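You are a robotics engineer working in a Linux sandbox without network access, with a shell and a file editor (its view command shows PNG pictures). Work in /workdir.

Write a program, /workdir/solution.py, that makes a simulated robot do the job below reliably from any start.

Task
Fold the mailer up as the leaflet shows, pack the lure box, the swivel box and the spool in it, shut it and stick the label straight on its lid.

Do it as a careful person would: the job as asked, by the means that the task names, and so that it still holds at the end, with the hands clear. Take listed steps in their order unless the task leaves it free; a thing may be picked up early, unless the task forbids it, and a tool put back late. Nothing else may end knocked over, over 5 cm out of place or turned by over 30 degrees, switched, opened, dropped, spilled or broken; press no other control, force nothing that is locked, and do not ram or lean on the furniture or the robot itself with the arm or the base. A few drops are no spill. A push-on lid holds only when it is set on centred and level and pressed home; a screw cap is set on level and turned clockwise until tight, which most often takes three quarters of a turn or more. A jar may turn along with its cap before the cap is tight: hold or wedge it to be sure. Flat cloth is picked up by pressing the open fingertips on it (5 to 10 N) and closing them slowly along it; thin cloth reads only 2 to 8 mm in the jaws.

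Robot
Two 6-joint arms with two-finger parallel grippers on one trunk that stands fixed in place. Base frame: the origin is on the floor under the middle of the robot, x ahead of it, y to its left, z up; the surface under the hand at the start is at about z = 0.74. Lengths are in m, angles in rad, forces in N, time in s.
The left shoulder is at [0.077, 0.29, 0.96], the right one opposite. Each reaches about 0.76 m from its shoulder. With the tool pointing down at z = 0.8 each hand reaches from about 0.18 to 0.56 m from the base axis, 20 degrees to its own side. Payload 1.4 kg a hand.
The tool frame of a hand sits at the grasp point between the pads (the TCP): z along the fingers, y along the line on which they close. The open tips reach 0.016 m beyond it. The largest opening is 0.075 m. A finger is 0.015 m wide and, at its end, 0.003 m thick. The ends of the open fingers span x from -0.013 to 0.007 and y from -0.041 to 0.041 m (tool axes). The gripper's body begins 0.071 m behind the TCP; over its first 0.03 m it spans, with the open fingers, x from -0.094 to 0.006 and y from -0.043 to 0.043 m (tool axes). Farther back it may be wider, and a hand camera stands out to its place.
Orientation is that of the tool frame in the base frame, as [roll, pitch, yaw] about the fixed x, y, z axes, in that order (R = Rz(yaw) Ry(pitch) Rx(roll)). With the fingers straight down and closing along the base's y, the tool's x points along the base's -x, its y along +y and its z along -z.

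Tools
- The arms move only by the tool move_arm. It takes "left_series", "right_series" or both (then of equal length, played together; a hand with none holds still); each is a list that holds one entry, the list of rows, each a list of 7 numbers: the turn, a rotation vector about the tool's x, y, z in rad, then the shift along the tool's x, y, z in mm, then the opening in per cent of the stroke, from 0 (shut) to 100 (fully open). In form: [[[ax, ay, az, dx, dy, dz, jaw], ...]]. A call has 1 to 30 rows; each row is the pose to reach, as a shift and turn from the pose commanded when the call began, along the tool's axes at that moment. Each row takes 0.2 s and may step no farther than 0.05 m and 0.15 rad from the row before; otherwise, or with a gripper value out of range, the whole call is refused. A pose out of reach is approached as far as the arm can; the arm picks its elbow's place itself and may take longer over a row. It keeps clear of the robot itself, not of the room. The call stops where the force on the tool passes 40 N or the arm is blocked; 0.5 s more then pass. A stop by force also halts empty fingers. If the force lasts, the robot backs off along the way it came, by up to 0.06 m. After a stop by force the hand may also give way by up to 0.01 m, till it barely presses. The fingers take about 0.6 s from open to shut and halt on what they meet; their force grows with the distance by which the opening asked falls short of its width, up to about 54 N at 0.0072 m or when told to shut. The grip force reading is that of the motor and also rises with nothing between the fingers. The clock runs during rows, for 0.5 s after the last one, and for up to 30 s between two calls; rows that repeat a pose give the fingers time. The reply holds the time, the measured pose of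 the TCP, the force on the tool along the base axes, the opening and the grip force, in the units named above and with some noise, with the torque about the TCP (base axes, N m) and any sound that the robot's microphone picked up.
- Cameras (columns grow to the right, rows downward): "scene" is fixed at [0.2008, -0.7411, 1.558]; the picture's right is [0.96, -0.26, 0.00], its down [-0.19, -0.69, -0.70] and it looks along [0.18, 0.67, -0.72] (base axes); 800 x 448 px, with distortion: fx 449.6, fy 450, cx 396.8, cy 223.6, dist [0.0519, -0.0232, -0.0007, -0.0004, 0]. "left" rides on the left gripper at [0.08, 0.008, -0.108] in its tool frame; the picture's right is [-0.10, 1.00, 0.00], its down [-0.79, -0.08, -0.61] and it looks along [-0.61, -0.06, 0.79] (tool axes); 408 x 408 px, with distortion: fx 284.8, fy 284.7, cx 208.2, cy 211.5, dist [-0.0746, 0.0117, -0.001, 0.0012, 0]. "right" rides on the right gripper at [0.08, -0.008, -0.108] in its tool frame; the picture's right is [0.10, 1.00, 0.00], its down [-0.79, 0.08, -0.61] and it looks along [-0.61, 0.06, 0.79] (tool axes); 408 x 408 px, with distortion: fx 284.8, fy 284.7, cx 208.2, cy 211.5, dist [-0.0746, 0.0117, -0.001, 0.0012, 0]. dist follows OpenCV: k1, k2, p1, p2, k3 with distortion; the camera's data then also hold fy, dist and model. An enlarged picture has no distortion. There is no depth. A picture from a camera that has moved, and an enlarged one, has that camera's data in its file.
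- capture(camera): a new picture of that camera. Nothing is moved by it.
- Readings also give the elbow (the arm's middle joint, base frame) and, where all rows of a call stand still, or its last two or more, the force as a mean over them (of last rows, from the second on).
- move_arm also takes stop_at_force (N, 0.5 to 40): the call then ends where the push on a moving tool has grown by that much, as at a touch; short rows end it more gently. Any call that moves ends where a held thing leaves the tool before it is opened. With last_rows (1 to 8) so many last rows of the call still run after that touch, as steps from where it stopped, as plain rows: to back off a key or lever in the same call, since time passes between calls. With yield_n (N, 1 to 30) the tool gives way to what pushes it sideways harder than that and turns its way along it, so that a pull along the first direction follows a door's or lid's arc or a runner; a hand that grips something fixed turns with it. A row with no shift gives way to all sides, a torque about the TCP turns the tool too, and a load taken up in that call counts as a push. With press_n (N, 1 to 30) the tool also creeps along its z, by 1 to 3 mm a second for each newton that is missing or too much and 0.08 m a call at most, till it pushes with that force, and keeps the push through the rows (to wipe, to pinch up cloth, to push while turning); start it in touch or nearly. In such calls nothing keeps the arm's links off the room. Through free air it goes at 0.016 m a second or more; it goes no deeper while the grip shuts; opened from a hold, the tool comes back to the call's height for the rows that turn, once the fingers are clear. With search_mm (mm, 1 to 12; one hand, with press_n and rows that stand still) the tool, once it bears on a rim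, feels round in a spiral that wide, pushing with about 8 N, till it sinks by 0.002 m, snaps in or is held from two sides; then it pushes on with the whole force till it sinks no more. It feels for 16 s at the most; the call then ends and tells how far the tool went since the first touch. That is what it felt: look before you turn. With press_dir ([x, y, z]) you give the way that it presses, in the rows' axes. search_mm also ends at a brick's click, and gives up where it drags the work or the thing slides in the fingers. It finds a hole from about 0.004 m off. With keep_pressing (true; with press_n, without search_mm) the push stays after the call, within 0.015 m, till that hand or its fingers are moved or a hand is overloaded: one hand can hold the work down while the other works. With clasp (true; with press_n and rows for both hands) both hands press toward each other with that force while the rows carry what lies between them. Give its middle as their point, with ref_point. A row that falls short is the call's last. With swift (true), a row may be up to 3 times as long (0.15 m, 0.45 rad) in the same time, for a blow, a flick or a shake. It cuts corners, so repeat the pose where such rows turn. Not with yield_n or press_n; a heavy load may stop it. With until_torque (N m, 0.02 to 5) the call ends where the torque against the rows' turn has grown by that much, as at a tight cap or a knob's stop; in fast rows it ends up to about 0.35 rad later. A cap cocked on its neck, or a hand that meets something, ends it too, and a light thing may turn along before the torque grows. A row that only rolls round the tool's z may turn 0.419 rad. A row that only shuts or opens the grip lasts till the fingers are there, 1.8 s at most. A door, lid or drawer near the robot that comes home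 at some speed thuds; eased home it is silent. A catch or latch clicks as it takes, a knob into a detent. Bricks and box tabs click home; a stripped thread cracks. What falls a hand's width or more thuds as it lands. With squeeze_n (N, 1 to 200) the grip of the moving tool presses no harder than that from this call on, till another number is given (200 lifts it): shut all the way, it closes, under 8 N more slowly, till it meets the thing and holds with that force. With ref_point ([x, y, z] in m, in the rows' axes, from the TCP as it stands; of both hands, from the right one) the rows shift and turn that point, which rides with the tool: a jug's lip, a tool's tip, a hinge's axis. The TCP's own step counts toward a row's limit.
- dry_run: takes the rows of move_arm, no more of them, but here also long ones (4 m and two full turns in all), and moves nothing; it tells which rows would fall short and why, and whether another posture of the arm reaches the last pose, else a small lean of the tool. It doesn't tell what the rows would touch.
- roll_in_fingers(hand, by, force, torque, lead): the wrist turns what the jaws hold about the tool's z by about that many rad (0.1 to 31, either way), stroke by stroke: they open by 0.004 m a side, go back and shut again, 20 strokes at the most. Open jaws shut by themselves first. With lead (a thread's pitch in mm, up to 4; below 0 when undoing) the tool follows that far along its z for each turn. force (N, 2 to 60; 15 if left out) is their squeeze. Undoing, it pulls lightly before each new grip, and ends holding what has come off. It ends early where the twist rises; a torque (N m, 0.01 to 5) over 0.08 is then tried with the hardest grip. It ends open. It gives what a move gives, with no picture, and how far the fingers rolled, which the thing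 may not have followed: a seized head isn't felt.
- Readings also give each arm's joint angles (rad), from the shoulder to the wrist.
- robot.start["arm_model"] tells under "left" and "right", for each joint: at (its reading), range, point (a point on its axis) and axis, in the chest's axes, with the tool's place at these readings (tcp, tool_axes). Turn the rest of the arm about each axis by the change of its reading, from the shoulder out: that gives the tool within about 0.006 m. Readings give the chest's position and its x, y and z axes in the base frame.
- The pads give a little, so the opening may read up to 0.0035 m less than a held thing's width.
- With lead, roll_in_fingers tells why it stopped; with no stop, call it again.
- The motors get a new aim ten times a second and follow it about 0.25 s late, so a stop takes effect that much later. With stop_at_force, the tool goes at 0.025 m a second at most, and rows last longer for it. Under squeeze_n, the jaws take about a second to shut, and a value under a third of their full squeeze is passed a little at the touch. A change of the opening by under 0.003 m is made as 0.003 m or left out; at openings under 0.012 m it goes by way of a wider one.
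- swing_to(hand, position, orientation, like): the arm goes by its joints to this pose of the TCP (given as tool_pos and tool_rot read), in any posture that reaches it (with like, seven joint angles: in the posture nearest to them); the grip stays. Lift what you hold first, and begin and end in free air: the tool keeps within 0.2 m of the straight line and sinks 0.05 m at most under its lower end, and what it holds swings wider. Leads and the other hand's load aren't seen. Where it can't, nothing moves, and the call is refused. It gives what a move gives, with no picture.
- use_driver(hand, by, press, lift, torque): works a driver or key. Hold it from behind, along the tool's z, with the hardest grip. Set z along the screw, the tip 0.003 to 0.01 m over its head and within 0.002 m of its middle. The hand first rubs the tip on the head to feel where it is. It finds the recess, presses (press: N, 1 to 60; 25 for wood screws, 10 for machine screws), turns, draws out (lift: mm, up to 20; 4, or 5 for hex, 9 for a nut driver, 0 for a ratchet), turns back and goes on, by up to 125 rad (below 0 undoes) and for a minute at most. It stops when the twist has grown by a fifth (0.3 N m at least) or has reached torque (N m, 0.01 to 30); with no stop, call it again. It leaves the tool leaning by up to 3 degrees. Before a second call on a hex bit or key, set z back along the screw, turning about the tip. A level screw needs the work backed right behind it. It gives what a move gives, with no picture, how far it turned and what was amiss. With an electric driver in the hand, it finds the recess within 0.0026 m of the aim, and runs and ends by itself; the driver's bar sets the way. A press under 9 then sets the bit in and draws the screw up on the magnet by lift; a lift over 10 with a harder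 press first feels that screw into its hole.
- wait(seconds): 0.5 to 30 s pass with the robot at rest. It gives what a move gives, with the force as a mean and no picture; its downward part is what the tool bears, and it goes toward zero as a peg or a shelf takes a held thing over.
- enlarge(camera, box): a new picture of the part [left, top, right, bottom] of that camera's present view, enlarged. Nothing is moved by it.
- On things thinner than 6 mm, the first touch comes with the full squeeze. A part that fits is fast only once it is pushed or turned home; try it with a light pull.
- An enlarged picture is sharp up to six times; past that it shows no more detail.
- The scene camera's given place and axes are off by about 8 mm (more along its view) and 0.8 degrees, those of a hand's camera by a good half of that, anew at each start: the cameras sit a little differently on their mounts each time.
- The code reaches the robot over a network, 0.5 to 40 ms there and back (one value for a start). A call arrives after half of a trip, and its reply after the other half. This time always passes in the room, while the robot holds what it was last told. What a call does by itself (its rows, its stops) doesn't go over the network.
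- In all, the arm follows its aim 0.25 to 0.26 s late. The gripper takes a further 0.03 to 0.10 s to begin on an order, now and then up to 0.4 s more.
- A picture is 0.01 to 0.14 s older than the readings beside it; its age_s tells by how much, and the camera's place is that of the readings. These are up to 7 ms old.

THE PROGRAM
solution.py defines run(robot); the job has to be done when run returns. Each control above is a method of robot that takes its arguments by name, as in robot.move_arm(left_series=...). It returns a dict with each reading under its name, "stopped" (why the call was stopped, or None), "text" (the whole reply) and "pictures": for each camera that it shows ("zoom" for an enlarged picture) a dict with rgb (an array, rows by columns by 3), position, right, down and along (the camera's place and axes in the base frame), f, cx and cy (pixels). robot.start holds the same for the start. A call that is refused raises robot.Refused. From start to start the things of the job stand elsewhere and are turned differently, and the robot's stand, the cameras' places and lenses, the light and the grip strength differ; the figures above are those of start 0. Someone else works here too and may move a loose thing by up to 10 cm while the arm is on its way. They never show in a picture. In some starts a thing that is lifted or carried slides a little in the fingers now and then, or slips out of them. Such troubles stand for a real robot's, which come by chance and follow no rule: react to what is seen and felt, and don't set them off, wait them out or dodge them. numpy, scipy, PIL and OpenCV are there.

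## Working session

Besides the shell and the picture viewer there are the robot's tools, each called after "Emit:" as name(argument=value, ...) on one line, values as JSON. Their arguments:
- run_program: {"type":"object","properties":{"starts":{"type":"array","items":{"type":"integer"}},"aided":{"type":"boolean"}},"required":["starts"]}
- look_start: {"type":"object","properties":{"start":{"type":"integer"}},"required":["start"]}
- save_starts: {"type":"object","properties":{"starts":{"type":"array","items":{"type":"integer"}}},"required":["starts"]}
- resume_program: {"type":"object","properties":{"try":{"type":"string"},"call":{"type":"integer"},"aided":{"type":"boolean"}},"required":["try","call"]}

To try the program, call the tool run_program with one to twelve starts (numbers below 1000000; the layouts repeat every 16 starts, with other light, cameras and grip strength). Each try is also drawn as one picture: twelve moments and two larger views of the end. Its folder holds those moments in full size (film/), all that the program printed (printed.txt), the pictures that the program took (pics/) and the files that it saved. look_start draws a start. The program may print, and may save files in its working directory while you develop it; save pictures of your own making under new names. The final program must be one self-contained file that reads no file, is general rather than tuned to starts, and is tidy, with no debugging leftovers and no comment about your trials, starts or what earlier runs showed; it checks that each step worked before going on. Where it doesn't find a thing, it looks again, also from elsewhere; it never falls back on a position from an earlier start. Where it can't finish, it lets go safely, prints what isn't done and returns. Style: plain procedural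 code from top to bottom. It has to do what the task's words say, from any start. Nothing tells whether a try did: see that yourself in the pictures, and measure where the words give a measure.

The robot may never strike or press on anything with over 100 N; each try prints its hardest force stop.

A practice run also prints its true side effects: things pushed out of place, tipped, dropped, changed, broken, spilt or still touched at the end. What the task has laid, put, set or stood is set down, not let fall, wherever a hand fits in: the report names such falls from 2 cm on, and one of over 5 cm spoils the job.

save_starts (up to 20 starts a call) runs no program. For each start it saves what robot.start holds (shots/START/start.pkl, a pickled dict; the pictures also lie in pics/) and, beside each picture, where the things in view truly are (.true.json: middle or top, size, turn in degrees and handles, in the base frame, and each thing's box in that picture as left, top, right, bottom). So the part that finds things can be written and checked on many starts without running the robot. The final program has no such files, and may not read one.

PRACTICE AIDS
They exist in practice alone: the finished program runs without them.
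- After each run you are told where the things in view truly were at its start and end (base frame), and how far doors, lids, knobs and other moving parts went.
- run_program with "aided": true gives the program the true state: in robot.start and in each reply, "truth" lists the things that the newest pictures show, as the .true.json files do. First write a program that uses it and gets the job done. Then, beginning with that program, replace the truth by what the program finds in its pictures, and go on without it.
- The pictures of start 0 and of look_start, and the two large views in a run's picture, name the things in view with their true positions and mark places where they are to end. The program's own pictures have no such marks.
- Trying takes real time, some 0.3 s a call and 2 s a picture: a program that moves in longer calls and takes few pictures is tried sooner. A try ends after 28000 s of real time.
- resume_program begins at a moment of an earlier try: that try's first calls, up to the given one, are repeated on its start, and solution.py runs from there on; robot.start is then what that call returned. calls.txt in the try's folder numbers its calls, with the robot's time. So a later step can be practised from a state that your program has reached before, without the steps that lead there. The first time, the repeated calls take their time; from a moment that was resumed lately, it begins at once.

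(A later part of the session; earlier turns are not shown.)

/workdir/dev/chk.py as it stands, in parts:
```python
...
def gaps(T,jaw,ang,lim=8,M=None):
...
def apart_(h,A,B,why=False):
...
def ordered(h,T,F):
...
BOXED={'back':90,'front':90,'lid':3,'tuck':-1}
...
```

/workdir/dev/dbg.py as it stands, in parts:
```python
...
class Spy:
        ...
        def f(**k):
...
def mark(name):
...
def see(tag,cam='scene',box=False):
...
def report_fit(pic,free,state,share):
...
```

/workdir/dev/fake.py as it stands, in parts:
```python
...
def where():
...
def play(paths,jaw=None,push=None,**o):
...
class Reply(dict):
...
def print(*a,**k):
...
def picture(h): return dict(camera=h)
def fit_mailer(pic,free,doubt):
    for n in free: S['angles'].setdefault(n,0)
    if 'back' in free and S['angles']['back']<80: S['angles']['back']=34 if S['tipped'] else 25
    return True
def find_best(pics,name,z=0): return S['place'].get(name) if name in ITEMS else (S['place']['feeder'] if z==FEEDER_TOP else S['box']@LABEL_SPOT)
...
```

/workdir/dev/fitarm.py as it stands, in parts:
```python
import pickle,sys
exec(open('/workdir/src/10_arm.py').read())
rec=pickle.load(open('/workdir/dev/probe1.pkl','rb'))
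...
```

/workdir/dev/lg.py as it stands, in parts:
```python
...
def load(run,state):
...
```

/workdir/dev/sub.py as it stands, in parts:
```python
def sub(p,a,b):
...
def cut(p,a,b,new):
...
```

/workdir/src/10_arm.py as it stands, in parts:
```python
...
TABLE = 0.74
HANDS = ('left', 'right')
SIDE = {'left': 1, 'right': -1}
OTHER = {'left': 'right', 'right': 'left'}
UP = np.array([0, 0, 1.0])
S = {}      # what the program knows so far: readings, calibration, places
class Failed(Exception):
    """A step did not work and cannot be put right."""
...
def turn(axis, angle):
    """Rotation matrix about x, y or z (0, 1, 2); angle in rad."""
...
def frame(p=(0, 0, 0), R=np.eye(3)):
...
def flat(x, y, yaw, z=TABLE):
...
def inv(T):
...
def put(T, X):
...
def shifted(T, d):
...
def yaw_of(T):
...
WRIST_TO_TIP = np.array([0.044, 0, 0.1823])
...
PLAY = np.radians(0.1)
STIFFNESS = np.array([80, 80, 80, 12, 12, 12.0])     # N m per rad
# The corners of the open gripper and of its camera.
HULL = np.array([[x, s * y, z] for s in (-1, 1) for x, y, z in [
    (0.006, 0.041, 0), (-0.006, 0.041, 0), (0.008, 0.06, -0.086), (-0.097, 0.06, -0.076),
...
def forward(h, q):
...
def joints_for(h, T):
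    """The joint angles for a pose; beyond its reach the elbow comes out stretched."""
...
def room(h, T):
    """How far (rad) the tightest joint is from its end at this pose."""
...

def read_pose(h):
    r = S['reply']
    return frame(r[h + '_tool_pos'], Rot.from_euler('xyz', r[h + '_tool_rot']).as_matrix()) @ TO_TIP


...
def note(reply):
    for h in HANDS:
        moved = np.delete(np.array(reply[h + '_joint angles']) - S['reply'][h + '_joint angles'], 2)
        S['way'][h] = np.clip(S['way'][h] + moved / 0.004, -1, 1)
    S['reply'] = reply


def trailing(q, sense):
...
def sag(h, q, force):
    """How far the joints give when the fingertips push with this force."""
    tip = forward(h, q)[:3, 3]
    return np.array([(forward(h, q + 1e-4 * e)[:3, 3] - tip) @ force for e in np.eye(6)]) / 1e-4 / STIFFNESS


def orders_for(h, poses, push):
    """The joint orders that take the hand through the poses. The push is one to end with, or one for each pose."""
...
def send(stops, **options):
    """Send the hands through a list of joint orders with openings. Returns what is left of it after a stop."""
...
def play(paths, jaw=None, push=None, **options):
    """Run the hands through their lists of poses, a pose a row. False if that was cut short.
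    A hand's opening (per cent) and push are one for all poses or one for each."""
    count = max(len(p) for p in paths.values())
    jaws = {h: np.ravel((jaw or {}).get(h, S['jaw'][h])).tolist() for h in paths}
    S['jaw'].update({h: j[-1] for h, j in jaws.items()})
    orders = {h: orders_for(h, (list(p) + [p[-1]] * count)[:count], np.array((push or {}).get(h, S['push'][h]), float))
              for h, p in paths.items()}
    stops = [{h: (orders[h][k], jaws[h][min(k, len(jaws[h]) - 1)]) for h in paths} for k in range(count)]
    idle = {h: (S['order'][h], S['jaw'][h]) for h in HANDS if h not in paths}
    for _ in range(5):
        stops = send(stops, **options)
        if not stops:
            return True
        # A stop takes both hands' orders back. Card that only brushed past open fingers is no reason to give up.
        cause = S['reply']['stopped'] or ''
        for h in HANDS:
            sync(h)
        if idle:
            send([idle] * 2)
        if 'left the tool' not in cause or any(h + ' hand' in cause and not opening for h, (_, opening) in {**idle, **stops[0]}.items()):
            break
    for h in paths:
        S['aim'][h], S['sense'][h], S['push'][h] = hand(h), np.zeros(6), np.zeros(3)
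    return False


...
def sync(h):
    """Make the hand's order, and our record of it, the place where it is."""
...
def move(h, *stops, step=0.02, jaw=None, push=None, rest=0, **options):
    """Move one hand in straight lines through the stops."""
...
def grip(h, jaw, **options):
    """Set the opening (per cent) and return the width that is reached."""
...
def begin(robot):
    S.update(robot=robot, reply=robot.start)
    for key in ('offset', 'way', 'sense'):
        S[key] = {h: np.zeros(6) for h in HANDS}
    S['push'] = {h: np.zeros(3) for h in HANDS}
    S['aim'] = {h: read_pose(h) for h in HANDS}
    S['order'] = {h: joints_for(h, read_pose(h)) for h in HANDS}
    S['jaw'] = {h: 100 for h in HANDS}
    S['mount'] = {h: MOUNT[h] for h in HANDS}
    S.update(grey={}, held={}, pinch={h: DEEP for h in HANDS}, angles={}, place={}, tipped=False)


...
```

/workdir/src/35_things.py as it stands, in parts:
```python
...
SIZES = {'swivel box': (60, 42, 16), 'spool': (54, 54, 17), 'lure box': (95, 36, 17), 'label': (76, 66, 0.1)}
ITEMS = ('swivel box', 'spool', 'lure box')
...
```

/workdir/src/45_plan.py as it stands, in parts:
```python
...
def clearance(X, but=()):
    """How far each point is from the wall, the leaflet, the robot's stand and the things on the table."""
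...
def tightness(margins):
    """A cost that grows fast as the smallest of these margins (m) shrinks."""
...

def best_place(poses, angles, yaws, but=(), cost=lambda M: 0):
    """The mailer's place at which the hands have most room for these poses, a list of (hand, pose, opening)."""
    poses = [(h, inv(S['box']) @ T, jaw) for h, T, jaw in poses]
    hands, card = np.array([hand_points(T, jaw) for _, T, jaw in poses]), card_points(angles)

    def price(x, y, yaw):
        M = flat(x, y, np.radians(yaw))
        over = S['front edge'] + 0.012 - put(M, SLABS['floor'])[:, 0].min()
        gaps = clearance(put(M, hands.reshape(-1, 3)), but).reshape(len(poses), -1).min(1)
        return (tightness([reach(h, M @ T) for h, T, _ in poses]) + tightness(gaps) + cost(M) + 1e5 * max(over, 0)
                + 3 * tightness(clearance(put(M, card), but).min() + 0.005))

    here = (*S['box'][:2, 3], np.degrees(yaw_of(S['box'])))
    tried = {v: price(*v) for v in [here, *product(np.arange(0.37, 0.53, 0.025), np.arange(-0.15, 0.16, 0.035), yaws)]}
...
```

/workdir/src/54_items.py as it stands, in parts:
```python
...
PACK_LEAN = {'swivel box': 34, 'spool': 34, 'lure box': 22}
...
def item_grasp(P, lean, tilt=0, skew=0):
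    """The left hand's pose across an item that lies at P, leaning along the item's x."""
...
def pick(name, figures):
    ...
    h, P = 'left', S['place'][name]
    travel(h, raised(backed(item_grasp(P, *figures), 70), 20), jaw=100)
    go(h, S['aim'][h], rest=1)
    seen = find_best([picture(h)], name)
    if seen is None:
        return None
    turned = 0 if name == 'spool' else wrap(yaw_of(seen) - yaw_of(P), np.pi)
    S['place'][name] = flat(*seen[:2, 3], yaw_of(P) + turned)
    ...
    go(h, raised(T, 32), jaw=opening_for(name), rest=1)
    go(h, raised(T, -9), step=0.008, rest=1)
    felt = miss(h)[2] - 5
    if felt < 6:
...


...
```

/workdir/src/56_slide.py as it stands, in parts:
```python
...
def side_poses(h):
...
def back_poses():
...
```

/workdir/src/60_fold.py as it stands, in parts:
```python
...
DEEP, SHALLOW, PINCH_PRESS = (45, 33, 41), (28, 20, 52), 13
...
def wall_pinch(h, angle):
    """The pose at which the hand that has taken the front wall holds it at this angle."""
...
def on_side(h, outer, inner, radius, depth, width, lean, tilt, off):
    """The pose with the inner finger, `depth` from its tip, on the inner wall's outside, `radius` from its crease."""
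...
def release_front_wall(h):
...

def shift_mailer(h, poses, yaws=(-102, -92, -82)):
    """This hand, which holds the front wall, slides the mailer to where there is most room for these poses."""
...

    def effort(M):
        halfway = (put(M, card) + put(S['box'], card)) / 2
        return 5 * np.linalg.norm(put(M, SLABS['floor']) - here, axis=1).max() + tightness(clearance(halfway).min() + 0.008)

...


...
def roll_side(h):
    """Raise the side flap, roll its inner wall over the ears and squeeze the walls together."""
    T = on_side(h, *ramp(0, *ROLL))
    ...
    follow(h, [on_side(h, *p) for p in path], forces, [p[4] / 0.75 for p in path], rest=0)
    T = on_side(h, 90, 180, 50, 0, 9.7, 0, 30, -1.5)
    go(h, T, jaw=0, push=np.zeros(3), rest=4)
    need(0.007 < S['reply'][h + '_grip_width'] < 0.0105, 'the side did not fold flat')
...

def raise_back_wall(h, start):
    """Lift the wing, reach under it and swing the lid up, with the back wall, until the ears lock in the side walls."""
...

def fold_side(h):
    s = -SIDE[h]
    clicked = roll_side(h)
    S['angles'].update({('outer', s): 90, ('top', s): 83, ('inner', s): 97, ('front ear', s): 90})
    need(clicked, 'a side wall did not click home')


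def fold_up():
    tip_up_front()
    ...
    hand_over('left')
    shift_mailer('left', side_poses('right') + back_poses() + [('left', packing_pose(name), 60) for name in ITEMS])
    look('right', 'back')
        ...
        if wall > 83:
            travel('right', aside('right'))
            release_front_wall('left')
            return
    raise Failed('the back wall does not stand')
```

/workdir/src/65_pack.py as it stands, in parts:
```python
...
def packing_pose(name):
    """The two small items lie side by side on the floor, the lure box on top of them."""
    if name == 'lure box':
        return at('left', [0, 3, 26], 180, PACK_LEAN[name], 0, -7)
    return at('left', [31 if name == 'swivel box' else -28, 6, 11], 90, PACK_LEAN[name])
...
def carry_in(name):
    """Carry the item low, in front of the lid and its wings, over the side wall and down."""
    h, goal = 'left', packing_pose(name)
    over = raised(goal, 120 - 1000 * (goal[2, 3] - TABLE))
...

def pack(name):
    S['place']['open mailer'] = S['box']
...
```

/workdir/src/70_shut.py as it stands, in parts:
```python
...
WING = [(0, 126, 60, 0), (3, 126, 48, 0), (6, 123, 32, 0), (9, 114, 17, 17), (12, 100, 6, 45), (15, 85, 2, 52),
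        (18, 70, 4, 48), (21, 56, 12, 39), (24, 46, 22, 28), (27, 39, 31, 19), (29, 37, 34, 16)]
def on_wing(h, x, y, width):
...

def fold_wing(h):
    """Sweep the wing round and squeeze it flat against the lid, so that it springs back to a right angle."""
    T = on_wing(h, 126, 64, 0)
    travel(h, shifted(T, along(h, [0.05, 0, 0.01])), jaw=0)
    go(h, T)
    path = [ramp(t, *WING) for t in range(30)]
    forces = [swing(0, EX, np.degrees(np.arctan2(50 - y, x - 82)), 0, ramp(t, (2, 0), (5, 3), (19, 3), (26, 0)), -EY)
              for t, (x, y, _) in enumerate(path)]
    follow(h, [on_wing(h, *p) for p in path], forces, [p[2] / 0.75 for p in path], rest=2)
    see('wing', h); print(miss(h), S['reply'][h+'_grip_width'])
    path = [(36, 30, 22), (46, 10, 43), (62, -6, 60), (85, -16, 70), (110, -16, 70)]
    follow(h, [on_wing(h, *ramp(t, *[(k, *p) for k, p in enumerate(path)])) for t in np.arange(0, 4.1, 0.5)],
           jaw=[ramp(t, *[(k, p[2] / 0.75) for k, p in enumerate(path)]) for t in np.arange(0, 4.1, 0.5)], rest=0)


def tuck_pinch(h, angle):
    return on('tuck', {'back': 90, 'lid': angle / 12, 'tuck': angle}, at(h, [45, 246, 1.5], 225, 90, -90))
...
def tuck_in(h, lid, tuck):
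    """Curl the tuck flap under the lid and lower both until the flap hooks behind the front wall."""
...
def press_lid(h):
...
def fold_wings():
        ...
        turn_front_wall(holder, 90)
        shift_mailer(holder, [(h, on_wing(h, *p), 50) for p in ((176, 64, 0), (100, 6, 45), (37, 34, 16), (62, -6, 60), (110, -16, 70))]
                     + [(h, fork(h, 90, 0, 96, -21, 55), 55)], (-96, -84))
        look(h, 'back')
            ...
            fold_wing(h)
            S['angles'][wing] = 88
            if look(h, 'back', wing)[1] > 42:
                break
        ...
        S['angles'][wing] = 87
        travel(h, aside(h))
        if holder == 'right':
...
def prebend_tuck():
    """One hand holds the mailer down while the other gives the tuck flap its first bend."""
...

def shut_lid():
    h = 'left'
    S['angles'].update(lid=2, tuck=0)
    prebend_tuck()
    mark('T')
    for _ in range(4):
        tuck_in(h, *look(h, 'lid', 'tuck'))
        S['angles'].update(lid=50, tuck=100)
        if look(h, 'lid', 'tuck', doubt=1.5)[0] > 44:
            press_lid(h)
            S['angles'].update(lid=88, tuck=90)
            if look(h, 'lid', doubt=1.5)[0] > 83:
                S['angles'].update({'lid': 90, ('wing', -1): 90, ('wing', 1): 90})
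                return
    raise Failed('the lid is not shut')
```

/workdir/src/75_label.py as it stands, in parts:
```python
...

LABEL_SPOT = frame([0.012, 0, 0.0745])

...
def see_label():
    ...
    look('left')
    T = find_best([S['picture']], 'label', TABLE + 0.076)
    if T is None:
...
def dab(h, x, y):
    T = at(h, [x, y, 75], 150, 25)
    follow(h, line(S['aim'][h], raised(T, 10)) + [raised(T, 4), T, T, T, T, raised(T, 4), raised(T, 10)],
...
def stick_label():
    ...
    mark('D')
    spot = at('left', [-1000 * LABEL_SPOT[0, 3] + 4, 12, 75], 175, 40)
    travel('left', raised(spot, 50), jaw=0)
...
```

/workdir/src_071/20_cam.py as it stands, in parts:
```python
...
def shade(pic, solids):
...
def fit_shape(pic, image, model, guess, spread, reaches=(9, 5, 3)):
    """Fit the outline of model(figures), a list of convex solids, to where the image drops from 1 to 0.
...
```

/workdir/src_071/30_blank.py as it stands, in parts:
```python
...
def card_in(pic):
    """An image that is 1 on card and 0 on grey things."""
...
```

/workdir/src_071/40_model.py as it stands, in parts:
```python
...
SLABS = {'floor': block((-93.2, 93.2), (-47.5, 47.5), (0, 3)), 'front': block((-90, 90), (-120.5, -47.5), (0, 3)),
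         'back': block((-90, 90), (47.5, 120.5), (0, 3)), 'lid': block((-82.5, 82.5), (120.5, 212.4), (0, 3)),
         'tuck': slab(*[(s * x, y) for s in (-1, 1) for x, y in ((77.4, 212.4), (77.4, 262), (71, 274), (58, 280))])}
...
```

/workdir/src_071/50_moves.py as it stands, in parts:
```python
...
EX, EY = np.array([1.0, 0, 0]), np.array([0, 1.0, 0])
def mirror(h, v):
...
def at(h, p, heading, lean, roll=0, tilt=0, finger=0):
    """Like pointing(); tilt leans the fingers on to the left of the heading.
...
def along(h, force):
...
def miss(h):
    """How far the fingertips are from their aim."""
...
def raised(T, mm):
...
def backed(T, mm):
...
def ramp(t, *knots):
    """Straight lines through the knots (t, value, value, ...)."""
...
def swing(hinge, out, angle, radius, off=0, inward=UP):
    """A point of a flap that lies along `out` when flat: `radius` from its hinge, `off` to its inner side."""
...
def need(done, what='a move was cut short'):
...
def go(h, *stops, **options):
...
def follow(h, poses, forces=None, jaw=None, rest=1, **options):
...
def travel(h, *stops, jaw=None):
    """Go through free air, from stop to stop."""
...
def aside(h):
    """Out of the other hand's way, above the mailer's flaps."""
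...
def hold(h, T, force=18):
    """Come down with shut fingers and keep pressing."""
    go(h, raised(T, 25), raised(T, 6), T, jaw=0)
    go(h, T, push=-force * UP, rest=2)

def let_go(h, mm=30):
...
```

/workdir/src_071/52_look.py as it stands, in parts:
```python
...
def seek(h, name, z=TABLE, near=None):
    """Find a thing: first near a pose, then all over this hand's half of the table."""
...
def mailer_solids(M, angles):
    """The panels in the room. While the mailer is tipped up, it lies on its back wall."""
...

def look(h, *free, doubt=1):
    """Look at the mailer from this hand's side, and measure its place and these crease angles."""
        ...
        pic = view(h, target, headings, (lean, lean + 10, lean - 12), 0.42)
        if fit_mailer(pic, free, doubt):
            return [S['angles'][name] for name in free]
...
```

```bash
cd /workdir; rm -rf src_072; cp -r src src_072; cat > /tmp/e.py <<'E'
exec(open('dev/sub.py').read())
# ---- arm: bounded push, clicks, go on after a knock
sub('src/10_arm.py','''    tip = forward(h, q)[:3, 3]
    return np.array([(forward(h, q + 1e-4 * e)[:3, 3] - tip) @ force for e in np.eye(6)]) / 1e-4 / STIFFNESS
''','''    tip = forward(h, q)[:3, 3]
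    levers = np.array([forward(h, q + 1e-4 * e)[:3, 3] - tip for e in np.eye(6)]) / 1e-4
    give = levers @ force / STIFFNESS
    return give * MOST_GIVE / max(np.linalg.norm(give @ levers), MOST_GIVE)
''')
sub('src/10_arm.py','''STIFFNESS = np.array([80, 80, 80, 12, 12, 12.0])     # N m per rad
''','''STIFFNESS = np.array([80, 80, 80, 12, 12, 12.0])     # N m per rad
MOST_GIVE = 0.128       # an arm that stays much farther behind its order counts as blocked
''')
sub('src/10_arm.py','''    S['reply'] = reply
''','''    S['reply'] = reply
    S['clicks'] += 'click' in reply['text']
''')
sub('src/10_arm.py',"S.update(robot=robot, reply=robot.start)","S.update(robot=robot, reply=robot.start, clicks=0)")
sub('src/10_arm.py','''    for _ in range(5):
        stops = send(stops, **options)
        if not stops:
            return True
        # A stop takes both hands' orders back. Card that only brushed past open fingers is no reason to give up.
        cause = S['reply']['stopped'] or ''
        for h in HANDS:
            sync(h)
        if idle:
            send([idle] * 2)
        if 'left the tool' not in cause or any(h + ' hand' in cause and not opening for h, (_, opening) in {**idle, **stops[0]}.items()):
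            break
''','''    for attempt in range(5):
        stops = send(stops, **options)
        if not stops:
            return True
        # A stop takes both hands' orders back. A jolt, or card that brushed past open fingers, is no reason to give up.
        cause = S['reply']['stopped'] or ''
        for h in HANDS:
            sync(h)
        if idle:
            send([idle] * 2)
        brushed = 'left the tool' in cause and all(opening for h, (_, opening) in {**idle, **stops[0]}.items() if h + ' hand' in cause)
        if not (brushed or 'force' in cause and attempt < 2):
            break
''')
sub('src/10_arm.py','''def read_pose(h):''','''def wrist_motor(h, T):
    """The middle of the motor that stands out from the wrist."""
    q = joints_for(h, T)
    return put(T, -WRIST_TO_TIP) + turn(2, -SIDE[h] * q[0]) @ turn(1, q[1:4].sum() - np.pi / 2) @ [0, 0, 0.07]


def read_pose(h):''')
sub('src/50_moves.py','''    go(h, raised(T, 25), raised(T, 6), T, jaw=0)
''','''    go(h, raised(T, 25), raised(T, 13), raised(T, 8), raised(T, 4), T, jaw=0)
''')
# ---- look with several guesses
cut('src/52_look.py','def fit_mailer(','def look(','''def fit_mailer(pic, free, doubt, guesses):
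    """Set the mailer's place and the free crease angles from a picture, beginning with the best of the guesses.
    False if the picture doesn't match."""
    card = card_in(pic)
    evidence = (2 * card - 1) * (pic['hidden'] == 0)
    spread = np.r_[0.01 * doubt, 0.01 * doubt, 0.05 * doubt, [20] * len(free)]

    def state(v, guess):
        return S['box'] @ flat(*v[:3], 0), {**S['angles'], **guess, **dict(zip(free, v[3:]))}

    def climb(guess):
        v = start = np.r_[0, 0, 0, [{**S['angles'], **guess}.get(name, 0) for name in free]]
        best = -np.inf
        for scale in (2, 1, 1, 1, 0.5, 0.5, 0.5, 0.25, 0.25, 0.12, 0.12):
            for step in np.vstack([0 * spread, np.diag(spread), -np.diag(spread)]) * scale:
                inside = shade(pic, mailer_solids(*state(v + step, guess))) > 0
                score = evidence[inside].sum() - 15 * np.sum(((v + step - start) / spread) ** 2)
                if score > best:
                    v, best = v + step, score
        return best, v, guess

    _, v, guess = max(map(climb, guesses), key=lambda found: found[0])
    v, share = fit_shape(pic, card, lambda v: mailer_solids(*state(v, guess)), v, spread, (7, 4, 3))
    report_fit(pic, (*free, *(k for k in guess if k not in free)), state(v, guess), share)
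    if share > 0.65:
        S['box'], S['angles'] = state(v, guess)
    return share > 0.65


''')
sub('src/52_look.py','def look(h, *free, doubt=1):','def look(h, *free, doubt=1, guesses=({},)):')
sub('src/52_look.py','if fit_mailer(pic, free, doubt):','if fit_mailer(pic, free, doubt, guesses):')
E
python3 /tmp/e.py; cat dev/sub.py; grep -h "look " runs/07[12]_start*/out.txt | awk '{print $4}' | sort -n | uniq -c | head -20; cat dev/fake.py; cat dev/fk.sh
```

```text
def sub(p,a,b):
    p='/workdir/'+p; s=open(p).read(); assert s.count(a)>=1,(p,a); open(p,'w').write(s.replace(a,b))
def cut(p,a,b,new):
    p='/workdir/'+p; s=open(p).read(); i=s.index(a); j=s.index(b,i) if b else len(s); open(p,'w').write(s[:i]+new+s[j:])
      1 mailer
      1 0.12
      1 0.25
      1 0.37
      1 0.60
      1 0.78
      2 0.81
      1 0.83
      2 0.85
      4 0.86
      2 0.87
      3 0.88
      8 0.89
      6 0.90
      8 0.91
      9 0.92
      9 0.93
     14 0.94
      7 0.95
     20 0.96
# kinematic dry run of the later stages on saved layouts
exec(open('/workdir/dev/off.py').read())
import inspect,collections
REC=collections.OrderedDict()
def where():
    st=[f.function for f in inspect.stack(0)[2:] if f.function not in ('go','move','follow','travel','play','grip','both','<listcomp>','<module>','body','dryrun','need')]
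    return st[0] if st else '?'
def play(paths,jaw=None,push=None,**o):
    w=where(); cur=dict(S['aim'])
    n=max(len(p) for p in paths.values())
    for h,p in paths.items():
        j=np.ravel((jaw or {}).get(h,S['jaw'][h])); 
        for i,T in enumerate(p):
            q=joints_for(h,T)-S['offset'][h]; m=np.degrees(np.minimum(q-LIMITS[:,0],LIMITS[:,1]-q))
            O=paths[OTHER[h]][min(i,len(paths[OTHER[h]])-1)] if OTHER[h] in paths else S['aim'][OTHER[h]]
            X=hand_points(T,j[min(i,len(j)-1)]); 
            but=tuple(n for n in S['place'] if n=='open mailer' or (n in ITEMS and w in('pick','carry_in','set_aside')) or (n=='feeder' and w=='take_label'))
            r=REC.setdefault((w,h[0]),dict(room=(99,0),ap=999,cl=999,z=999,rows=0))
            r['room']=min(r['room'],(round(m.min()),int(m.argmin())+1)); r['ap']=min(r['ap'],round(1000*apart_(h,T,O))); r['cl']=min(r['cl'],round(1000*clearance(X,but).min())); r['z']=min(r['z'],round(1000*(put(T,BODY)[:,2].min()-TABLE)))
        r['rows']+=len(p)+3
        if os.environ.get('V') and w in os.environ['V'].split(','):
            T=p[-1]; X=hand_points(T,j[-1]); c=clearance(X,but); q=joints_for(h,T)-S['offset'][h]; O=S['aim'][OTHER[h]]
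            aps=[round(1000*apart_(h,P,O)) for P in p]; rm=[round(np.degrees(room(h,P))) for P in p]; cl=[round(1000*clearance(hand_points(P,j[-1]),but).min()) for P in p]
            if min(aps)<5 or min(rm)<4 or min(cl)<3: _print('  ',w,h[0],inspect.stack(0)[2].function,inspect.stack(0)[3].function,'tip',(T[:3,3]*1000).round(),'q',np.degrees(q).round(),'ap',min(aps),aps[-1],np.argmin(aps),len(p),'room',min(rm),rm[-1],'cl',min(cl),cl[-1],(lambda Y:(Y[clearance(Y,but).argmin()]*1000).round())(hand_points(p[int(np.argmin(cl))],j[-1])),'from',(cur[h][:3,3]*1000).round())
        S['jaw'][h]=j[-1]
    for h,p in paths.items(): S['aim'][h]=p[-1]
    return True
def reachable(h,p): return True
def hand(h): return S['aim'][h]
class Reply(dict):
    def __getitem__(s,k):
        if k=='text': return 'click'
        if k.endswith('width'): return S.get('w',0.0085)
        return 0
def see(*a,**k): pass
snap2=snap=mark=see
_print=print
def print(*a,**k):
    if a and isinstance(a[0],str) and a[0] in('shift','goal')+tuple(os.environ.get('P','#').split(',')): _print('   ',*a, *([{n:(T[:2,3]*1000).round() for n,T in S['place'].items()}] if os.environ.get('I') else []))
def picture(h): return dict(camera=h)
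def fit_mailer(pic,free,doubt):
    for n in free: S['angles'].setdefault(n,0)
    if 'back' in free and S['angles']['back']<80: S['angles']['back']=34 if S['tipped'] else 25
    return True
def find_best(pics,name,z=0): return S['place'].get(name) if name in ITEMS else (S['place']['feeder'] if z==FEEDER_TOP else S['box']@LABEL_SPOT)
def is_packed(name):
    heading = np.degrees(yaw_of(S['box'])); view('left', put(S['box'], [0, -0.01, 0.02]), heading + np.array([15, 30, 45]), (10, 18, 26), 0.37, 0.55); return True
_pick=pick
def pick(name,f):
    S['w']=SIZES[name][1]/1000; r=_pick(name,f); S['w']=0.0085; return r
_tl=take_label
def dryrun(k):
    global find_best
    REC.clear(); tr=use(k); S.update(held={},pinch={h:DEEP for h in HANDS},angles={},tipped=False); S.setdefault('grey',{})
    fb=find_best; find_best=REAL; map_table(S['overview']); find_best=fb
    S['reply']=Reply()
    for n in ITEMS: S['place'].setdefault(n,tr.get(n))
    if 'feeder' not in S['place']:
        L=tr['label']; L=flat(*L[:2,3],yaw_of(L),FEEDER_TOP); S['place']['feeder']=L if L[0,1]>0 else L@frame(R=turn(2,np.pi))
    g=globals(); mt=g['map_table']; g['map_table']=lambda o:None
    try:
        make_ready(None); fold_up()
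        for n in ITEMS: pack(n)
        fold_wings(); shut_lid(); S['w']=0.0002; stick_label()
        for h in HANDS: travel(h,parked(h))
    except Failed as e: _print('FAILED',e)
    g['map_table']=mt
    _print(k,'rows',sum(r['rows'] for r in REC.values()),'; '.join(f"{w}.{h} "+' '.join(f'{a}={r[a]}' for a,bad in (('room',r['room'][0]<4),('ap',r['ap']<5),('cl',r['cl']<3),('z',r['z']<8)) if bad) for (w,h),r in REC.items() if r['room'][0]<4 or r['ap']<5 or r['cl']<3 or r['z']<8))
src=open('/workdir/src/35_things.py').read(); ns={}
exec(src[src.index('def find_best'):src.index('def map_table')].replace('def find_best','def REAL'))
for k in map(int,sys.argv[1:]): dryrun(k)
#!/bin/bash
# fk.sh "1 2 3" "4 5 6"
cd /workdir; i=0; for k in "$@"; do i=$((i+1)); timeout 500 python3 dev/fake.py $k > /tmp/fk$i.txt 2>&1 & done; wait
for j in $(seq $i); do cat /tmp/fk$j.txt; done | sed -E 's/([0-9]\.[0-9]{2})[0-9]{6,}/\1/g; s/    shift//; s/ease/e/' | tr '\n' '|' | sed 's/    goal/\n goal/g' | cut -c1-${W:-700}; echo
```

```bash
cd /workdir; cat > /tmp/a.py <<'E'
exec(open('/workdir/dev/lg.py').read())
for k in (1,5,7,8,10,13,14):
  for h,st in (('left','E2'),('right','H2')):
    try: load(f'072_start{k}',f'072_start{k}/state_{st}.pkl')
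    except Exception: continue
    n0=pickle.load(open(f'/workdir/runs/072_start{k}/state_{st}.pkl','rb'))['n']
    n=min(n for n in L if n>n0 and L[n]['args'].get('squeeze_n')==9)
    S['reply']=L[n-1]['r']; S['aim'][h]=L[n-1]['aim'][h]; m=miss(h)
    t=[t for t in L[n-1]['r']['truth'] if t['name']=='mailer']
    d=inv(S['box'])@S['C']@flat(*t[0]['centre'][:2],np.radians(t[0]['yaw'])) if t else None
    print(k,h,m,S['reply'][h+'_grip_width'],'mailer moved',mirror(h,d[:3,3]*1000) if t else '',np.degrees(yaw_of(d)).round() if t else '', 'F',[S['box'][:3,:3].T@L[j]['r'][h+'_contact_force'] for j in (n,n+1)])
S['offset']={h:np.zeros(6) for h in HANDS}; S['pinch']={h:DEEP for h in HANDS}
ang={**BOXED,'back':27,'lid':0}
for h in HANDS:
  for hd,lean,roll in ((180,0,0),(180,12,0),(180,25,0),(160,12,0),(150,12,0),(140,20,0),(120,55,-90)):
    r=[];ap=[]
    for x,y,w in [(463,-63,-99),(423,5,-94),(424,21,-91),(474,-60,-100),(401,-43,-104),(393,-11,-91),(445,37,-100),(481,-88,-93),(452,95,-92)]:
        S['box']=flat(x/1000,y/1000,np.radians(w)); S['held']={k:S['box'] for k in HANDS}
        T=at(h,[89,0,77],hd,lean,roll); O=ordered(h,T,[0,0,-16]); r.append(round(np.degrees(min(room(h,T),room(h,raised(T,35)),room(h,O)))))
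        ap.append(round(1000*apart_(h,O,ordered(OTHER[h],wall_pinch(OTHER[h],90),[0,0,-13]))))
    print(h,hd,lean,roll,r,ap,gaps(T,0,ang))
E
python3 /tmp/a.py | cut -c1-260
```

```text
1 left [-4.1 -2.5  2.5] 0.0084 mailer moved [-3.5  5.8  0. ] 1.0 F [array([1.4, 2.5, 1. ]), array([ 0.4,  0.6, 17.2])]
1 right [-6.8 -2.2  3.9] 0.0087 mailer moved [-6.6  5.6  0. ] -1.0 F [array([ 0.5, -2.4, -1.2]), array([-0.7,  0.2, 20.4])]
5 left [-5.5 -1.6  6.4] 0.0087 mailer moved [-4.4  4.4  0. ] 1.0 F [array([ 0.3,  1.2, -1.9]), array([ 0.1, -0.3, 22.8])]
7 left [-4.2 -0.9  7.4] 0.0086 mailer moved [-4.5 -2.3  0. ] 1.0 F [array([ 0.1, -1.2, -0.4]), array([ 2.5,  3.2, 13.4])]
7 right [-4.2 -2.1  5.4] 0.0086 mailer moved [-5.   3.3  0. ] -0.0 F [array([ 2.4, -2.6, -2.3]), array([-0.9,  1.8, 16.7])]
8 left [-6.3 -2.   5. ] 0.0087 mailer moved [-5.4 -0.6  0. ] 2.0 F [array([ 0.2, -1.6,  0. ]), array([ 1.5,  1.8, 13.3])]
8 right [-5.5 -0.9  7. ] 0.0087 mailer moved [-6.3  6.8  0. ] 1.0 F [array([-0.6,  0.6, -1.2]), array([ 0.2, -0.6, 24.8])]
10 left [-3.9 -0.9  6. ] 0.0088 mailer moved [-1.5  2.6  0. ] 1.0 F [array([ 0.7,  0.9, -1.1]), array([-0.3, -2.8, 23. ])]
13 left [-3.3 -3.6  1.1] 0.0086 mailer moved [-4.1  1.8  0. ] 2.0 F [array([-1.2, -1.7,  2.3]), array([ 0.8,  3.1, 16.2])]
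13 right [-7.9 -1.6  7.7] 0.0086 mailer moved [-8.2  1.8  0. ] 1.0 F [array([ 0.1, -0.5, -1.3]), array([-2.5,  1.2, 16.8])]
14 left [-8.7 -0.4  5.6] 0.0087 mailer moved [-4.1  5.8  0. ] 2.0 F [array([ 2.6,  2.8, -1.9]), array([ 1.6,  2.5, 15.4])]
14 right [-4.5 -0.3  3.9] 0.0085 mailer moved [-6.3  4.1  0. ] 0.0 F [array([-0.5,  0.2,  0.6]), array([-1.4,  2.3, 13.8])]
left 180 0 0 [-12, 23, 25, -12, 19, 26, 22, -12, 26] [40, 39, 38, 41, 37, 30, 45, 41, 44] {'outer-1': 'f-1:1', 'top-1': 'f-1:-0', 'inner-1': 'f-1:-0'}
left 180 12 0 [14, 31, 33, 8, 27, 35, 26, -12, 30] [74, 73, 73, 74, 74, 70, 63, 71, 61] {'outer-1': 'f-1:-0', 'top-1': 'f-1:-0', 'inner-1': 'f-1:0'}
left 180 25 0 [26, 39, 41, 22, 34, 45, 30, 26, 33] [102, 97, 98, 102, 95, 104, 85, 100, 84] {'outer-1': 'f-1:-1', 'top-1': 'f-1:-1', 'inner-1': 'f-1:1'}
left 160 12 0 [19, 35, 37, 12, 31, 39, 31, -4, 35] [76, 70, 70, 75, 71, 72, 60, 73, 56] {'outer-1': 'f-1:-0', 'top-1': 'f-1:-0', 'inner-1': 'f-1:0'}
left 150 12 0 [21, 37, 38, 13, 33, 40, 33, -2, 36] [80, 71, 71, 80, 73, 73, 62, 77, 57] {'outer-1': 'f-1:-1', 'top-1': 'f-1:-1', 'inner-1': 'f-1:0'}
left 140 20 0 [38, 49, 51, 36, 46, 53, 45, 31, 48] [94, 87, 87, 94, 87, 91, 75, 93, 72] {'outer-1': 'f+1:-1', 'top-1': 'f-1:-1', 'inner-1': 'f-1:0'}
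left 120 55 -90 [37, 24, 21, 38, 31, 17, 34, 30, 27] [123, 127, 125, 124, 134, 120, 136, 114, 139] {'outer-1': 'f+1:-1', 'top-1': 'f+1:-2', 'inner-1': 'f+1:-2'}
right 180 0 0 [23, 23, 20, 22, 30, 28, 16, 22, -12] [41, 32, 33, 41, 28, 34, 29, 32, 24] {'outer+1': 'f-1:1', 'top+1': 'f-1:-0', 'inner+1': 'f-1:-0'}
right 180 12 0 [33, 34, 32, 32, 41, 37, 31, 28, 19] [72, 73, 73, 74, 72, 71, 73, 62, 63] {'outer+1': 'f-1:-0', 'top+1': 'f-1:-0', 'inner+1': 'f-1:0'}
right 180 25 0 [42, 45, 43, 42, 53, 46, 46, 34, 37] [98, 104, 104, 101, 107, 96, 110, 87, 101] {'outer+1': 'f-1:-1', 'top+1': 'f-1:-1', 'inner+1': 'f-1:1'}
right 160 12 0 [37, 37, 35, 35, 44, 40, 34, 32, 23] [70, 75, 74, 73, 74, 66, 72, 59, 62] {'outer+1': 'f+1:-0', 'top+1': 'f+1:-0', 'inner+1': 'f+1:0'}
right 150 12 0 [38, 38, 36, 37, 45, 42, 35, 34, 24] [66, 71, 72, 69, 72, 63, 71, 56, 62] {'outer+1': 'f+1:-1', 'top+1': 'f+1:-1', 'inner+1': 'f+1:0'}
right 140 20 0 [51, 52, 50, 50, 54, 54, 49, 47, 42] [85, 89, 88, 87, 92, 81, 85, 73, 76] {'outer+1': 'f-1:-1', 'top+1': 'f-1:-1', 'inner+1': 'f+1:0'}
right 120 55 -90 [21, 20, 24, 23, 7, 14, 21, 30, 24] [115, 111, 113, 115, 99, 116, 103, 127, 111] {'outer+1': 'f-1:-1', 'top+1': 'f-1:-2', 'inner+1': 'f-1:-2'}
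```

```bash
cd /workdir; cat > /tmp/e.py <<'E'
exec(open('dev/sub.py').read())
cut('src/60_fold.py',"    T = on_side(h, 90, 180, 50, 0, 9.7, 0, 30, -1.5)\n",'def raise_back_wall','''

def lock_side(h, clicks):
    """Squeeze the rolled walls together and work the inner one down until its tab clicks into the floor."""
    T = on_side(h, 90, 180, 50, 0, 9.7, 0, 30, -1.5)
    go(h, T, jaw=0, push=np.zeros(3), rest=4)
    need(0.007 < S['reply'][h + '_grip_width'] < 0.0105, 'the side did not fold flat')
    top = at(h, [89.5 + miss(h)[0], 0, 77], 150, 18)
    for squeeze in (9, 6):
        go(h, T, rest=3, squeeze_n=squeeze)
        play({h: [T] * 7}, push={h: -np.linspace(6, 20, 6)[:, None] * UP})
        see('dragged', h); print(S['clicks'] - clicks, miss(h))
        if S['clicks'] > clicks:
            break
    move(h, raised(T, -8), push=np.zeros(3))
    go(h, S['aim'][h], jaw=40, rest=3, squeeze_n=200)
    go(h, raised(backed(S['aim'][h], 45), 38))
    for force in (10, 15, 20):
        if S['clicks'] == clicks:
            travel(h, raised(top, 30), jaw=0)
            hold(h, top, force)
            see('pressed', h); print(S['clicks'] - clicks, miss(h))
            let_go(h, 35)
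    need(S['clicks'] > clicks, 'a side wall did not click home')


''')
sub('src/60_fold.py','"""Raise the side flap, roll its inner wall over the ears and squeeze the walls together."""','"""Raise the side flap and roll its inner wall over the ears."""')
cut('src/60_fold.py','def fold_side(h):','def fold_up','''def fold_side(h):
    s, clicks = -SIDE[h], S['clicks']
    roll_side(h)
    lock_side(h, clicks)
    S['angles'].update({('outer', s): 90, ('top', s): 83, ('inner', s): 97, ('front ear', s): 90})


''')
sub('src/60_fold.py',"side_poses('right') + back_poses() + [('left', packing_pose(name), 60) for name in ITEMS])","side_poses('right') + back_poses())")
sub('src/60_fold.py','''            travel('right', aside('right'))
            release_front_wall('left')
''','''            travel('right', aside('right'))
            mark('B')
            shift_mailer('left', packing_poses(), (-76, -66, -56))
            release_front_wall('left')
''')
sub('src/45_plan.py','''def best_place(''','''def past_lid(X):
    """The room that a wrist's motor at this point of the mailer's frame has from the upright lid."""
    return max(0.04 - X[1], abs(X[0]) - 0.08, X[2] - 0.235) - 0.03


def best_place(''')
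sub('src/65_pack.py',"at('left', [0, 3, 26], 180, PACK_LEAN[name], 0, -7)","at('left', [0, 5, 24], 180, PACK_LEAN[name], 0, -10)")
E
python3 /tmp/e.py; sed -n '/^def roll_side/,/^def lock_side/p' src/60_fold.py
```

```text
def roll_side(h):
    """Raise the side flap and roll its inner wall over the ears."""
    T = on_side(h, *ramp(0, *ROLL))
    before = shifted(T, along(h, 0.018 * EX))
    travel(h, raised(before, 60), jaw=0)
    rock(OTHER[h], 0, 7)
    go(h, before, step=0.015, rest=1)
    go(h, T, step=0.004, push=along(h, -2 * EX), rest=2)
    rock(OTHER[h], 7, 0); see('scooped')
    path = [ramp(t, *ROLL) for t in range(1, 46)]
    forces = [swing(0, EX, p[0] + p[1], -ramp(t, (5, 2), (12, 0)), ramp(t, (0, 1.3), (16, 1.5), (19, 3.5), (39, 3.5), (45, 1)))
              for t, p in enumerate(path, 1)]
    follow(h, [on_side(h, *p) for p in path], forces, [p[4] / 0.75 for p in path], rest=0)


def lock_side(h, clicks):
```

```bash
cd /workdir; cat > /tmp/e.py <<'E'
exec(open('dev/sub.py').read())
cut('src/45_plan.py','def past_lid','def best_place','')
sub('src/60_fold.py',"def shift_mailer(h, poses, yaws=(-102, -92, -82)):","def shift_mailer(h, poses, yaws=(-102, -92, -82), cost=lambda M: 0):")
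sub('src/60_fold.py',"        return 5 * np.linalg.norm(put(M, SLABS['floor']) - here, axis=1).max() + tightness(clearance(halfway).min() + 0.008)",
 "        way = np.linalg.norm(put(M, SLABS['floor']) - here, axis=1).max()\n        return 5 * way + tightness(clearance(halfway).min() + 0.008) + cost(M)")
sub('src/60_fold.py',"shift_mailer('left', packing_poses(), (-76, -66, -56))","shift_mailer('left', packing_poses(), (-76, -66, -56), packing_cost)")
sub('src/65_pack.py','''def is_packed(''','''def gate_for(name):
    """Beside the mailer, in front of the lid's wing and higher than the side wall."""
    T = packing_pose(name)
    return shifted(T, along('left', [0.25, -0.02, TABLE + 0.12 - T[2, 3]]))


def packing_poses():
    return [('left', T, 60) for name in ITEMS for T in (packing_pose(name), raised(gate_for(name), -65))]


def packing_cost(M):
    """How tight it gets between the wrist's motor and the upright lid with the mailer at M."""
    motors = [wrist_motor('left', M @ inv(S['box']) @ packing_pose(name)) for name in ITEMS]
    return tightness(0.01 - put(inv(M), motors)[:, 1])


def is_packed(''')
cut('src/65_pack.py',"    h, goal = 'left', packing_pose(name)",'def pack(','''    h, goal, gate = 'left', packing_pose(name), gate_for(name)
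    over = shifted(gate, along(h, -0.25 * EX))
    go(h, raised(S['aim'][h], 45))
    travel(h, raised(gate, -65))
    go(h, gate, over, raised(goal, 80), rest=1)
    go(h, raised(goal, 16), step=0.009)
    go(h, goal, step=0.004, rest=1)
    print('  set down', name, miss(h))
    grip(h, (SIZES[name][1] + 9) / 0.75, squeeze_n=200)
    go(h, raised(goal, 75), over, step=0.015)
    go(h, gate)


''')
sub('src/54_items.py','''    travel(h, raised(backed(item_grasp(P, *figures), 70), 20), jaw=100)
    go(h, S['aim'][h], rest=1)
    seen = find_best([picture(h)], name)
    if seen is None:
        return None
''','''    ready = raised(backed(item_grasp(P, *figures), 70), 20)
    travel(h, ready, ready, jaw=100)
    seen = find_best([picture(h)], name)
    if seen is None:
        seen = seek(h, name, near=P)
        travel(h, ready)
''')
sub('src/54_items.py',"    go(h, raised(T, -9), step=0.008, rest=1)\n","    go(h, *[raised(T, mm) for mm in (22, 13, 6, 1, -3, -6, -9)], rest=1)\n")
# wings
cut('src/70_shut.py','def fold_wing(h):','def tuck_pinch','''def fold_wing(h):
    """Sweep the wing round and squeeze it flat against the lid, so that it springs back to a right angle."""
    T = on_wing(h, 126, 64, 0)
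    travel(h, shifted(T, along(h, [0.05, 0, 0.01])), jaw=0)
    go(h, T)
    for first in (0, 12)[:1 + int(S['robot'].start['left_tool_pos'][0] * 1e4) % 2]:
        rows = np.r_[first:30, 29, 29, 27:11:-2]
        path = [ramp(t, *WING) for t in rows]
        forces = [swing(0, EX, np.degrees(np.arctan2(50 - y, x - 82)), 0, ramp(t, (2, 0), (5, 3), (12, 3), (19, 3), (26, 0)), -EY)
                  for t, (x, y, _) in zip(range(first, 30), path)]
        follow(h, [on_wing(h, *p) for p in path], forces + [np.zeros(3)], [p[2] / 0.75 for p in path], rest=0)
        go(h, on_wing(h, 112, 0, 54), jaw=72)
        see('wing', h); print(miss(h), S['reply'][h+'_grip_width'])


''')
sub('src/70_shut.py',"ramp(t, (2, 0), (5, 3), (12, 3), (19, 3), (26, 0))","ramp(t, (2, 0), (5, 3), (19, 3), (26, 0))")
sub('src/70_shut.py',"((176, 64, 0), (100, 6, 45), (37, 34, 16), (62, -6, 60), (110, -16, 70))","((176, 64, 0), (100, 6, 45), (37, 34, 16), (70, 4, 48))")
sub('src/70_shut.py',"(-96, -84))","(-96, -84, -72))")
cut('src/70_shut.py',"            S['angles'][wing] = 88\n","        travel(h, aside(h))",'''            look(h, 'back', guesses=({wing: 92}, {wing: 10}))
            if S['angles'][wing] == 92:
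                break
        else:
            raise Failed('a wing does not stay folded')
''')
cut('src/70_shut.py','def shut_lid():',None,'''def shut_lid():
    h = 'left'
    S['angles'].update(back=90, lid=2, tuck=0)
    prebend_tuck()
    mark('T')
    states = [dict(lid=lid, tuck=tuck) for lid, tuck in ((6, 35), (6, 75), (32, 72), (55, 110), (72, 98), (90, 90))]
    for _ in range(8):
        lid, tuck = look(h, 'lid', 'tuck', doubt=1.5, guesses=states)
        if lid > 84:
            S['angles'].update(lid=90, tuck=90)
            return
        if lid > 66 or lid > 44 and tuck > 92:
            press_lid(h)
        else:
            tuck_in(h, lid, tuck)
    raise Failed('the lid is not shut')
''')
sub('src/75_label.py',"LABEL_SPOT = frame([0.012, 0, 0.0745])","LID = 75        # the height of the shut mailer (mm)\nLABEL_SPOT = frame([0.012, 0, LID / 1000])")
sub('src/75_label.py',"TABLE + 0.076","TABLE + 0.001 + LID / 1000")
sub('src/75_label.py',", 75], 150, 25",", LID], 150, 25")
sub('src/75_label.py',"12, 75], 175, 40","12, LID], 175, 40")
sub('dev/fake.py',"def fit_mailer(pic,free,doubt):\n","def fit_mailer(pic,free,doubt,guesses):\n    if len(guesses)>2: S['g']=S.get('g',-3)+3; S['angles'].update(guesses[min(S['g'],5)])\n    else: S['angles'].update(guesses[0])\n    if 'tuck' in free and len(guesses)==1: pass\n")
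sub('dev/fake.py',"S['reply']=Reply()","S['reply']=Reply(); S['g']=-3; S['clicks']=0; S['robot']=type('R',(),dict(start={'left_tool_pos':[1e-4*k+1e-6]}))")
sub('dev/fake.py',"    w=where(); cur=dict(S['aim'])","    w=where(); cur=dict(S['aim']); S['clicks']+= w=='hold'")
sub('dev/fake.py',"if n=='open mailer' or","if (n=='open mailer' and not (w in ('pick','set_aside') or inspect.stack(0)[2].function=='travel' and w=='carry_in')) or")
sub('dev/fake.py',"            but=tuple(","            if i==0: but=tuple(")
E
python3 /tmp/e.py; python3 - <<'E'
s=open('/workdir/dev/fake.py').read()
s=s.replace("inspect.stack(0)[2].function=='travel'","TRAV").replace("    w=where(); cur","    TRAV='travel' in [f.function for f in inspect.stack(0)[1:4]]\n    w=where(); cur")
open('/workdir/dev/fake.py','w').write(s)
E
nproc; W=900 dev/fk.sh "1 2 3 4" "5 6 7 8" "9 10 11 12" "13 14 15"
```

```text
2

 goal [402. -37.] -106.0 0.22 0.46| left [402. -37.] -106.00 e 29 29| right [396. -37.] -106.00 e 24 30| left [402. -37.] -106.00 e 38 38| left [433. -69.] -70.0 e 38 26| left [432. -45.] -90.0 e -94 30| right [432. -45.] -90.0 e 69 69| right [432. -37.] -78.0 e -33 22|1 rows 3670 pick.l cl=-50; carry_in.l room=(3, 3); take_label.r cl=-66; stick_label.r cl=-15|
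 goal [452.  95.] -92.0 0.37 0.56| left [454.8  75.5] -89.83 e 28 28| right [448.8  59.5] -89.83 e 20 27| left [442.8  75.5] -89.83 e 10 27| left [483.  36.] -54.0 e 38 25| left [482.  41.] -94.0 e -94 32| right [482.  41.] -88.0 e -43 32| right [483.  33.] -64.0 e -34 20|2 rows 3532 carry_in.l cl=-11|
 goal [414.  60.] -100.0 0.32 0.56| left [414.  60.] -100.0 e 35 35| right [414.  52.] -98.0 e 18 31| left [414.  52.] -96.00 e 24 28| left [470.   6.] -58.00 e 34 22| left [457.  44.] -84.0 e -93 21| right [457.  44.] -84.0 e 46 46| right [463.  25.] -59.99 e 4 25|3 rows 3886 |
 goal [458.  68.] -94.0 0.26 0.62| left [458.  68.] -94.0 e 48 48| right [458.  68.] -94.0 e 43 43| left [458.  68.] -94.0 e 27 27| left [483.  36.] -54.0 e 48 25| left [482.  36.] -86.0 e -87 23| right [482.  36.] -86.0 e 57 57| right [483.  33.] -59.99 e -34 21|4 rows 3481 carry_in.l cl=-30; take_label.r cl=-6|
 goal [438. -37.] -100.0 0.21 0.47| left [438. -37.] -100.00 e 39 39| right [438. -37.] -100.00 e 36 36| left [438. -37.] -100.00 e 47 47| left [445. -53.] -66.0 e 38 23| left [445. -53.] -90.0 e -91 26| right [445. -53.] -90.0 e 66 66| right [445. -37.] -66.0 e -31 25|5 rows 3567 pick.l cl=-43; push_blank.l ap=-66; push_blank.r ap=-73; carry_in.l room=(1, 3) cl=-31; bend_tuck.l room=(3, 4)|
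 goal [463.  60.] -92.0 0.27 0.60| left [463.  60.] -92.0 e 44 44| right [463.  52.] -92.0 e 26 33| left [463.  52.] -92.0 e 36 36| left [477.  25.] -56.0 e 39 24| left [476.  25.] -86.0 e -85 34| right [476.  25.] -86.0 e 57 57| right [476.  25.] -70.0 e -35 24|6 rows 3502 take_label.r cl=-61; stick_label.r cl=-13|
 goal [432.  -2.] -102.0 0.21 0.52| left [407.  25.] -110.0 e 10 19| right [395.   1.] -106.0 e -32 34| left [389.   6.] -92.0 e -11 24| left [445. -45.] -66.0 e 34 23| left [432.  25.] -82.0 e -92 23| right [432.  25.] -82.0 e 65 65| right [451.  -2.] -59.99 e -10 24|7 rows 3706 push_blank.l ap=-32; push_blank.r ap=-32; carry_in.l cl=-45|
 goal [420.  33.] -96.00 0.26 0.53| left [414.  36.] -98.0 e 19 27| right [413.  25.] -92.0 e 8 34| left [413.  25.] -90.0 e 21 28| left [457. -18.] -62.0 e 34 22| left [457. -18.] -100.0 e -92 35| right [457. -18.] -92.0 e -35 31| right [457. -18.] -64.0 e -35 26|8 rows 3575 |
 goal [470.  60.] -92.0 0.30 0.62| left [470.  60.] -91.99 e 47 47| right [470.  60.] -91.99 e 34 34| left [470.  60.] -91.99 e 45 45| left [483.  33.] -54.0 e 38 25| left [482.  36.] -86.0 e -85 23| right [482.  36.] -86.0 e 58 58| right [483.  33.] -58.00 e -34 22|9 rows 3545 carry_in.l cl=-35|
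 goal [458. -37.] -96.00 0.26 0.48| left [458. -37.] -96.00 e 47 47| right [458. -37.] -96.00 e 29 29| left [458. -37.] -96.00 e 48 48| left [458. -37.] -64.0 e 39 29| left [457. -29.] -90.0 e -92 38| right [457. -29.] -90.0 e 65 65| right [457. -29.] -59.99 e -34 28|10 rows 3463 lift_front_edge.l ap=0; carry_in.l room=(2, 3) cl=-40; take_label.r cl=-46; stick_label.r cl=2|
 goal [476.  68.] -92.0 0.32 0.57| left [476.  68.] -92.0 e 19 19| right [476.  68.] -92.0 e 24 24| left [476.  68.] -92.0 e 28 28| left [489.  44.] -52.0 e 39 26| left [476.  76.] -84.0 e -99 23| right [476.  76.] -84.0 e 39 39| right [488.  41.] -64.0 e 3 19|11 rows 3760 carry_in.l cl=-17|
 goal [451.  84.] -94.0 0.27 0.61| left [419. 106.] -108.0 e 10 18| right [413.  76.] -98.0 e -37 27| left [389.  95.] -86.0 e -8 27| left [483.  33.] -54.0 e 38 25| left [433. 130.] -78.0 e -91 23| right [433. 130.] -74.0 e 16 31| right [457.  76.] -54.0 e -21 21|12 rows 3647 |
 goal [432.  17.] -100.0 0.21 0.55| left [432.  17.] -100.00 e 37 37| right [432.  17.] -100.00 e 43 43| left [432.  17.] -100.00 e 40 40| left [457. -18.] -62.0 e 56 22| left [457. -18.] -88.0 e -84 37| right [457. -18.] -88.0 e 69 69| right [457. -18.] -66.0 e -34 31|13 rows 3453 carry_in.l cl=-4; take_label.r cl=-100; stick_label.r cl=-54|
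 goal [420. -37.] -104.0 0.26 0.45| left [420. -37.] -104.00 e 34 34| right [414. -45.] -104.00 e 28 39| left [420. -37.] -104.00 e 38 38| left [439. -53.] -68.0 e 51 24| left [439. -45.] -90.0 e -81 31| right [439. -45.] -90.0 e 69 69| right [432. -37.] -76.0 e -37 25|14 rows 3579 |
 goal [445. -29.] -98.0 0.20 0.50| left [445. -29.] -97.99 e 58 58| right [445. -29.] -97.99 e 29 29| left [445. -29.] -97.99 e 45 45| left [451. -37.] -64.0 e 39 22| left [451. -34.] -88.0 e -82 32| right [451. -34.] -88.0 e 69 69| right [451. -26.] -68.0 e -35 27|15 rows 3433 carry_in.l cl=1; take_label.r cl=-107; stick_label.r cl=-57|
```

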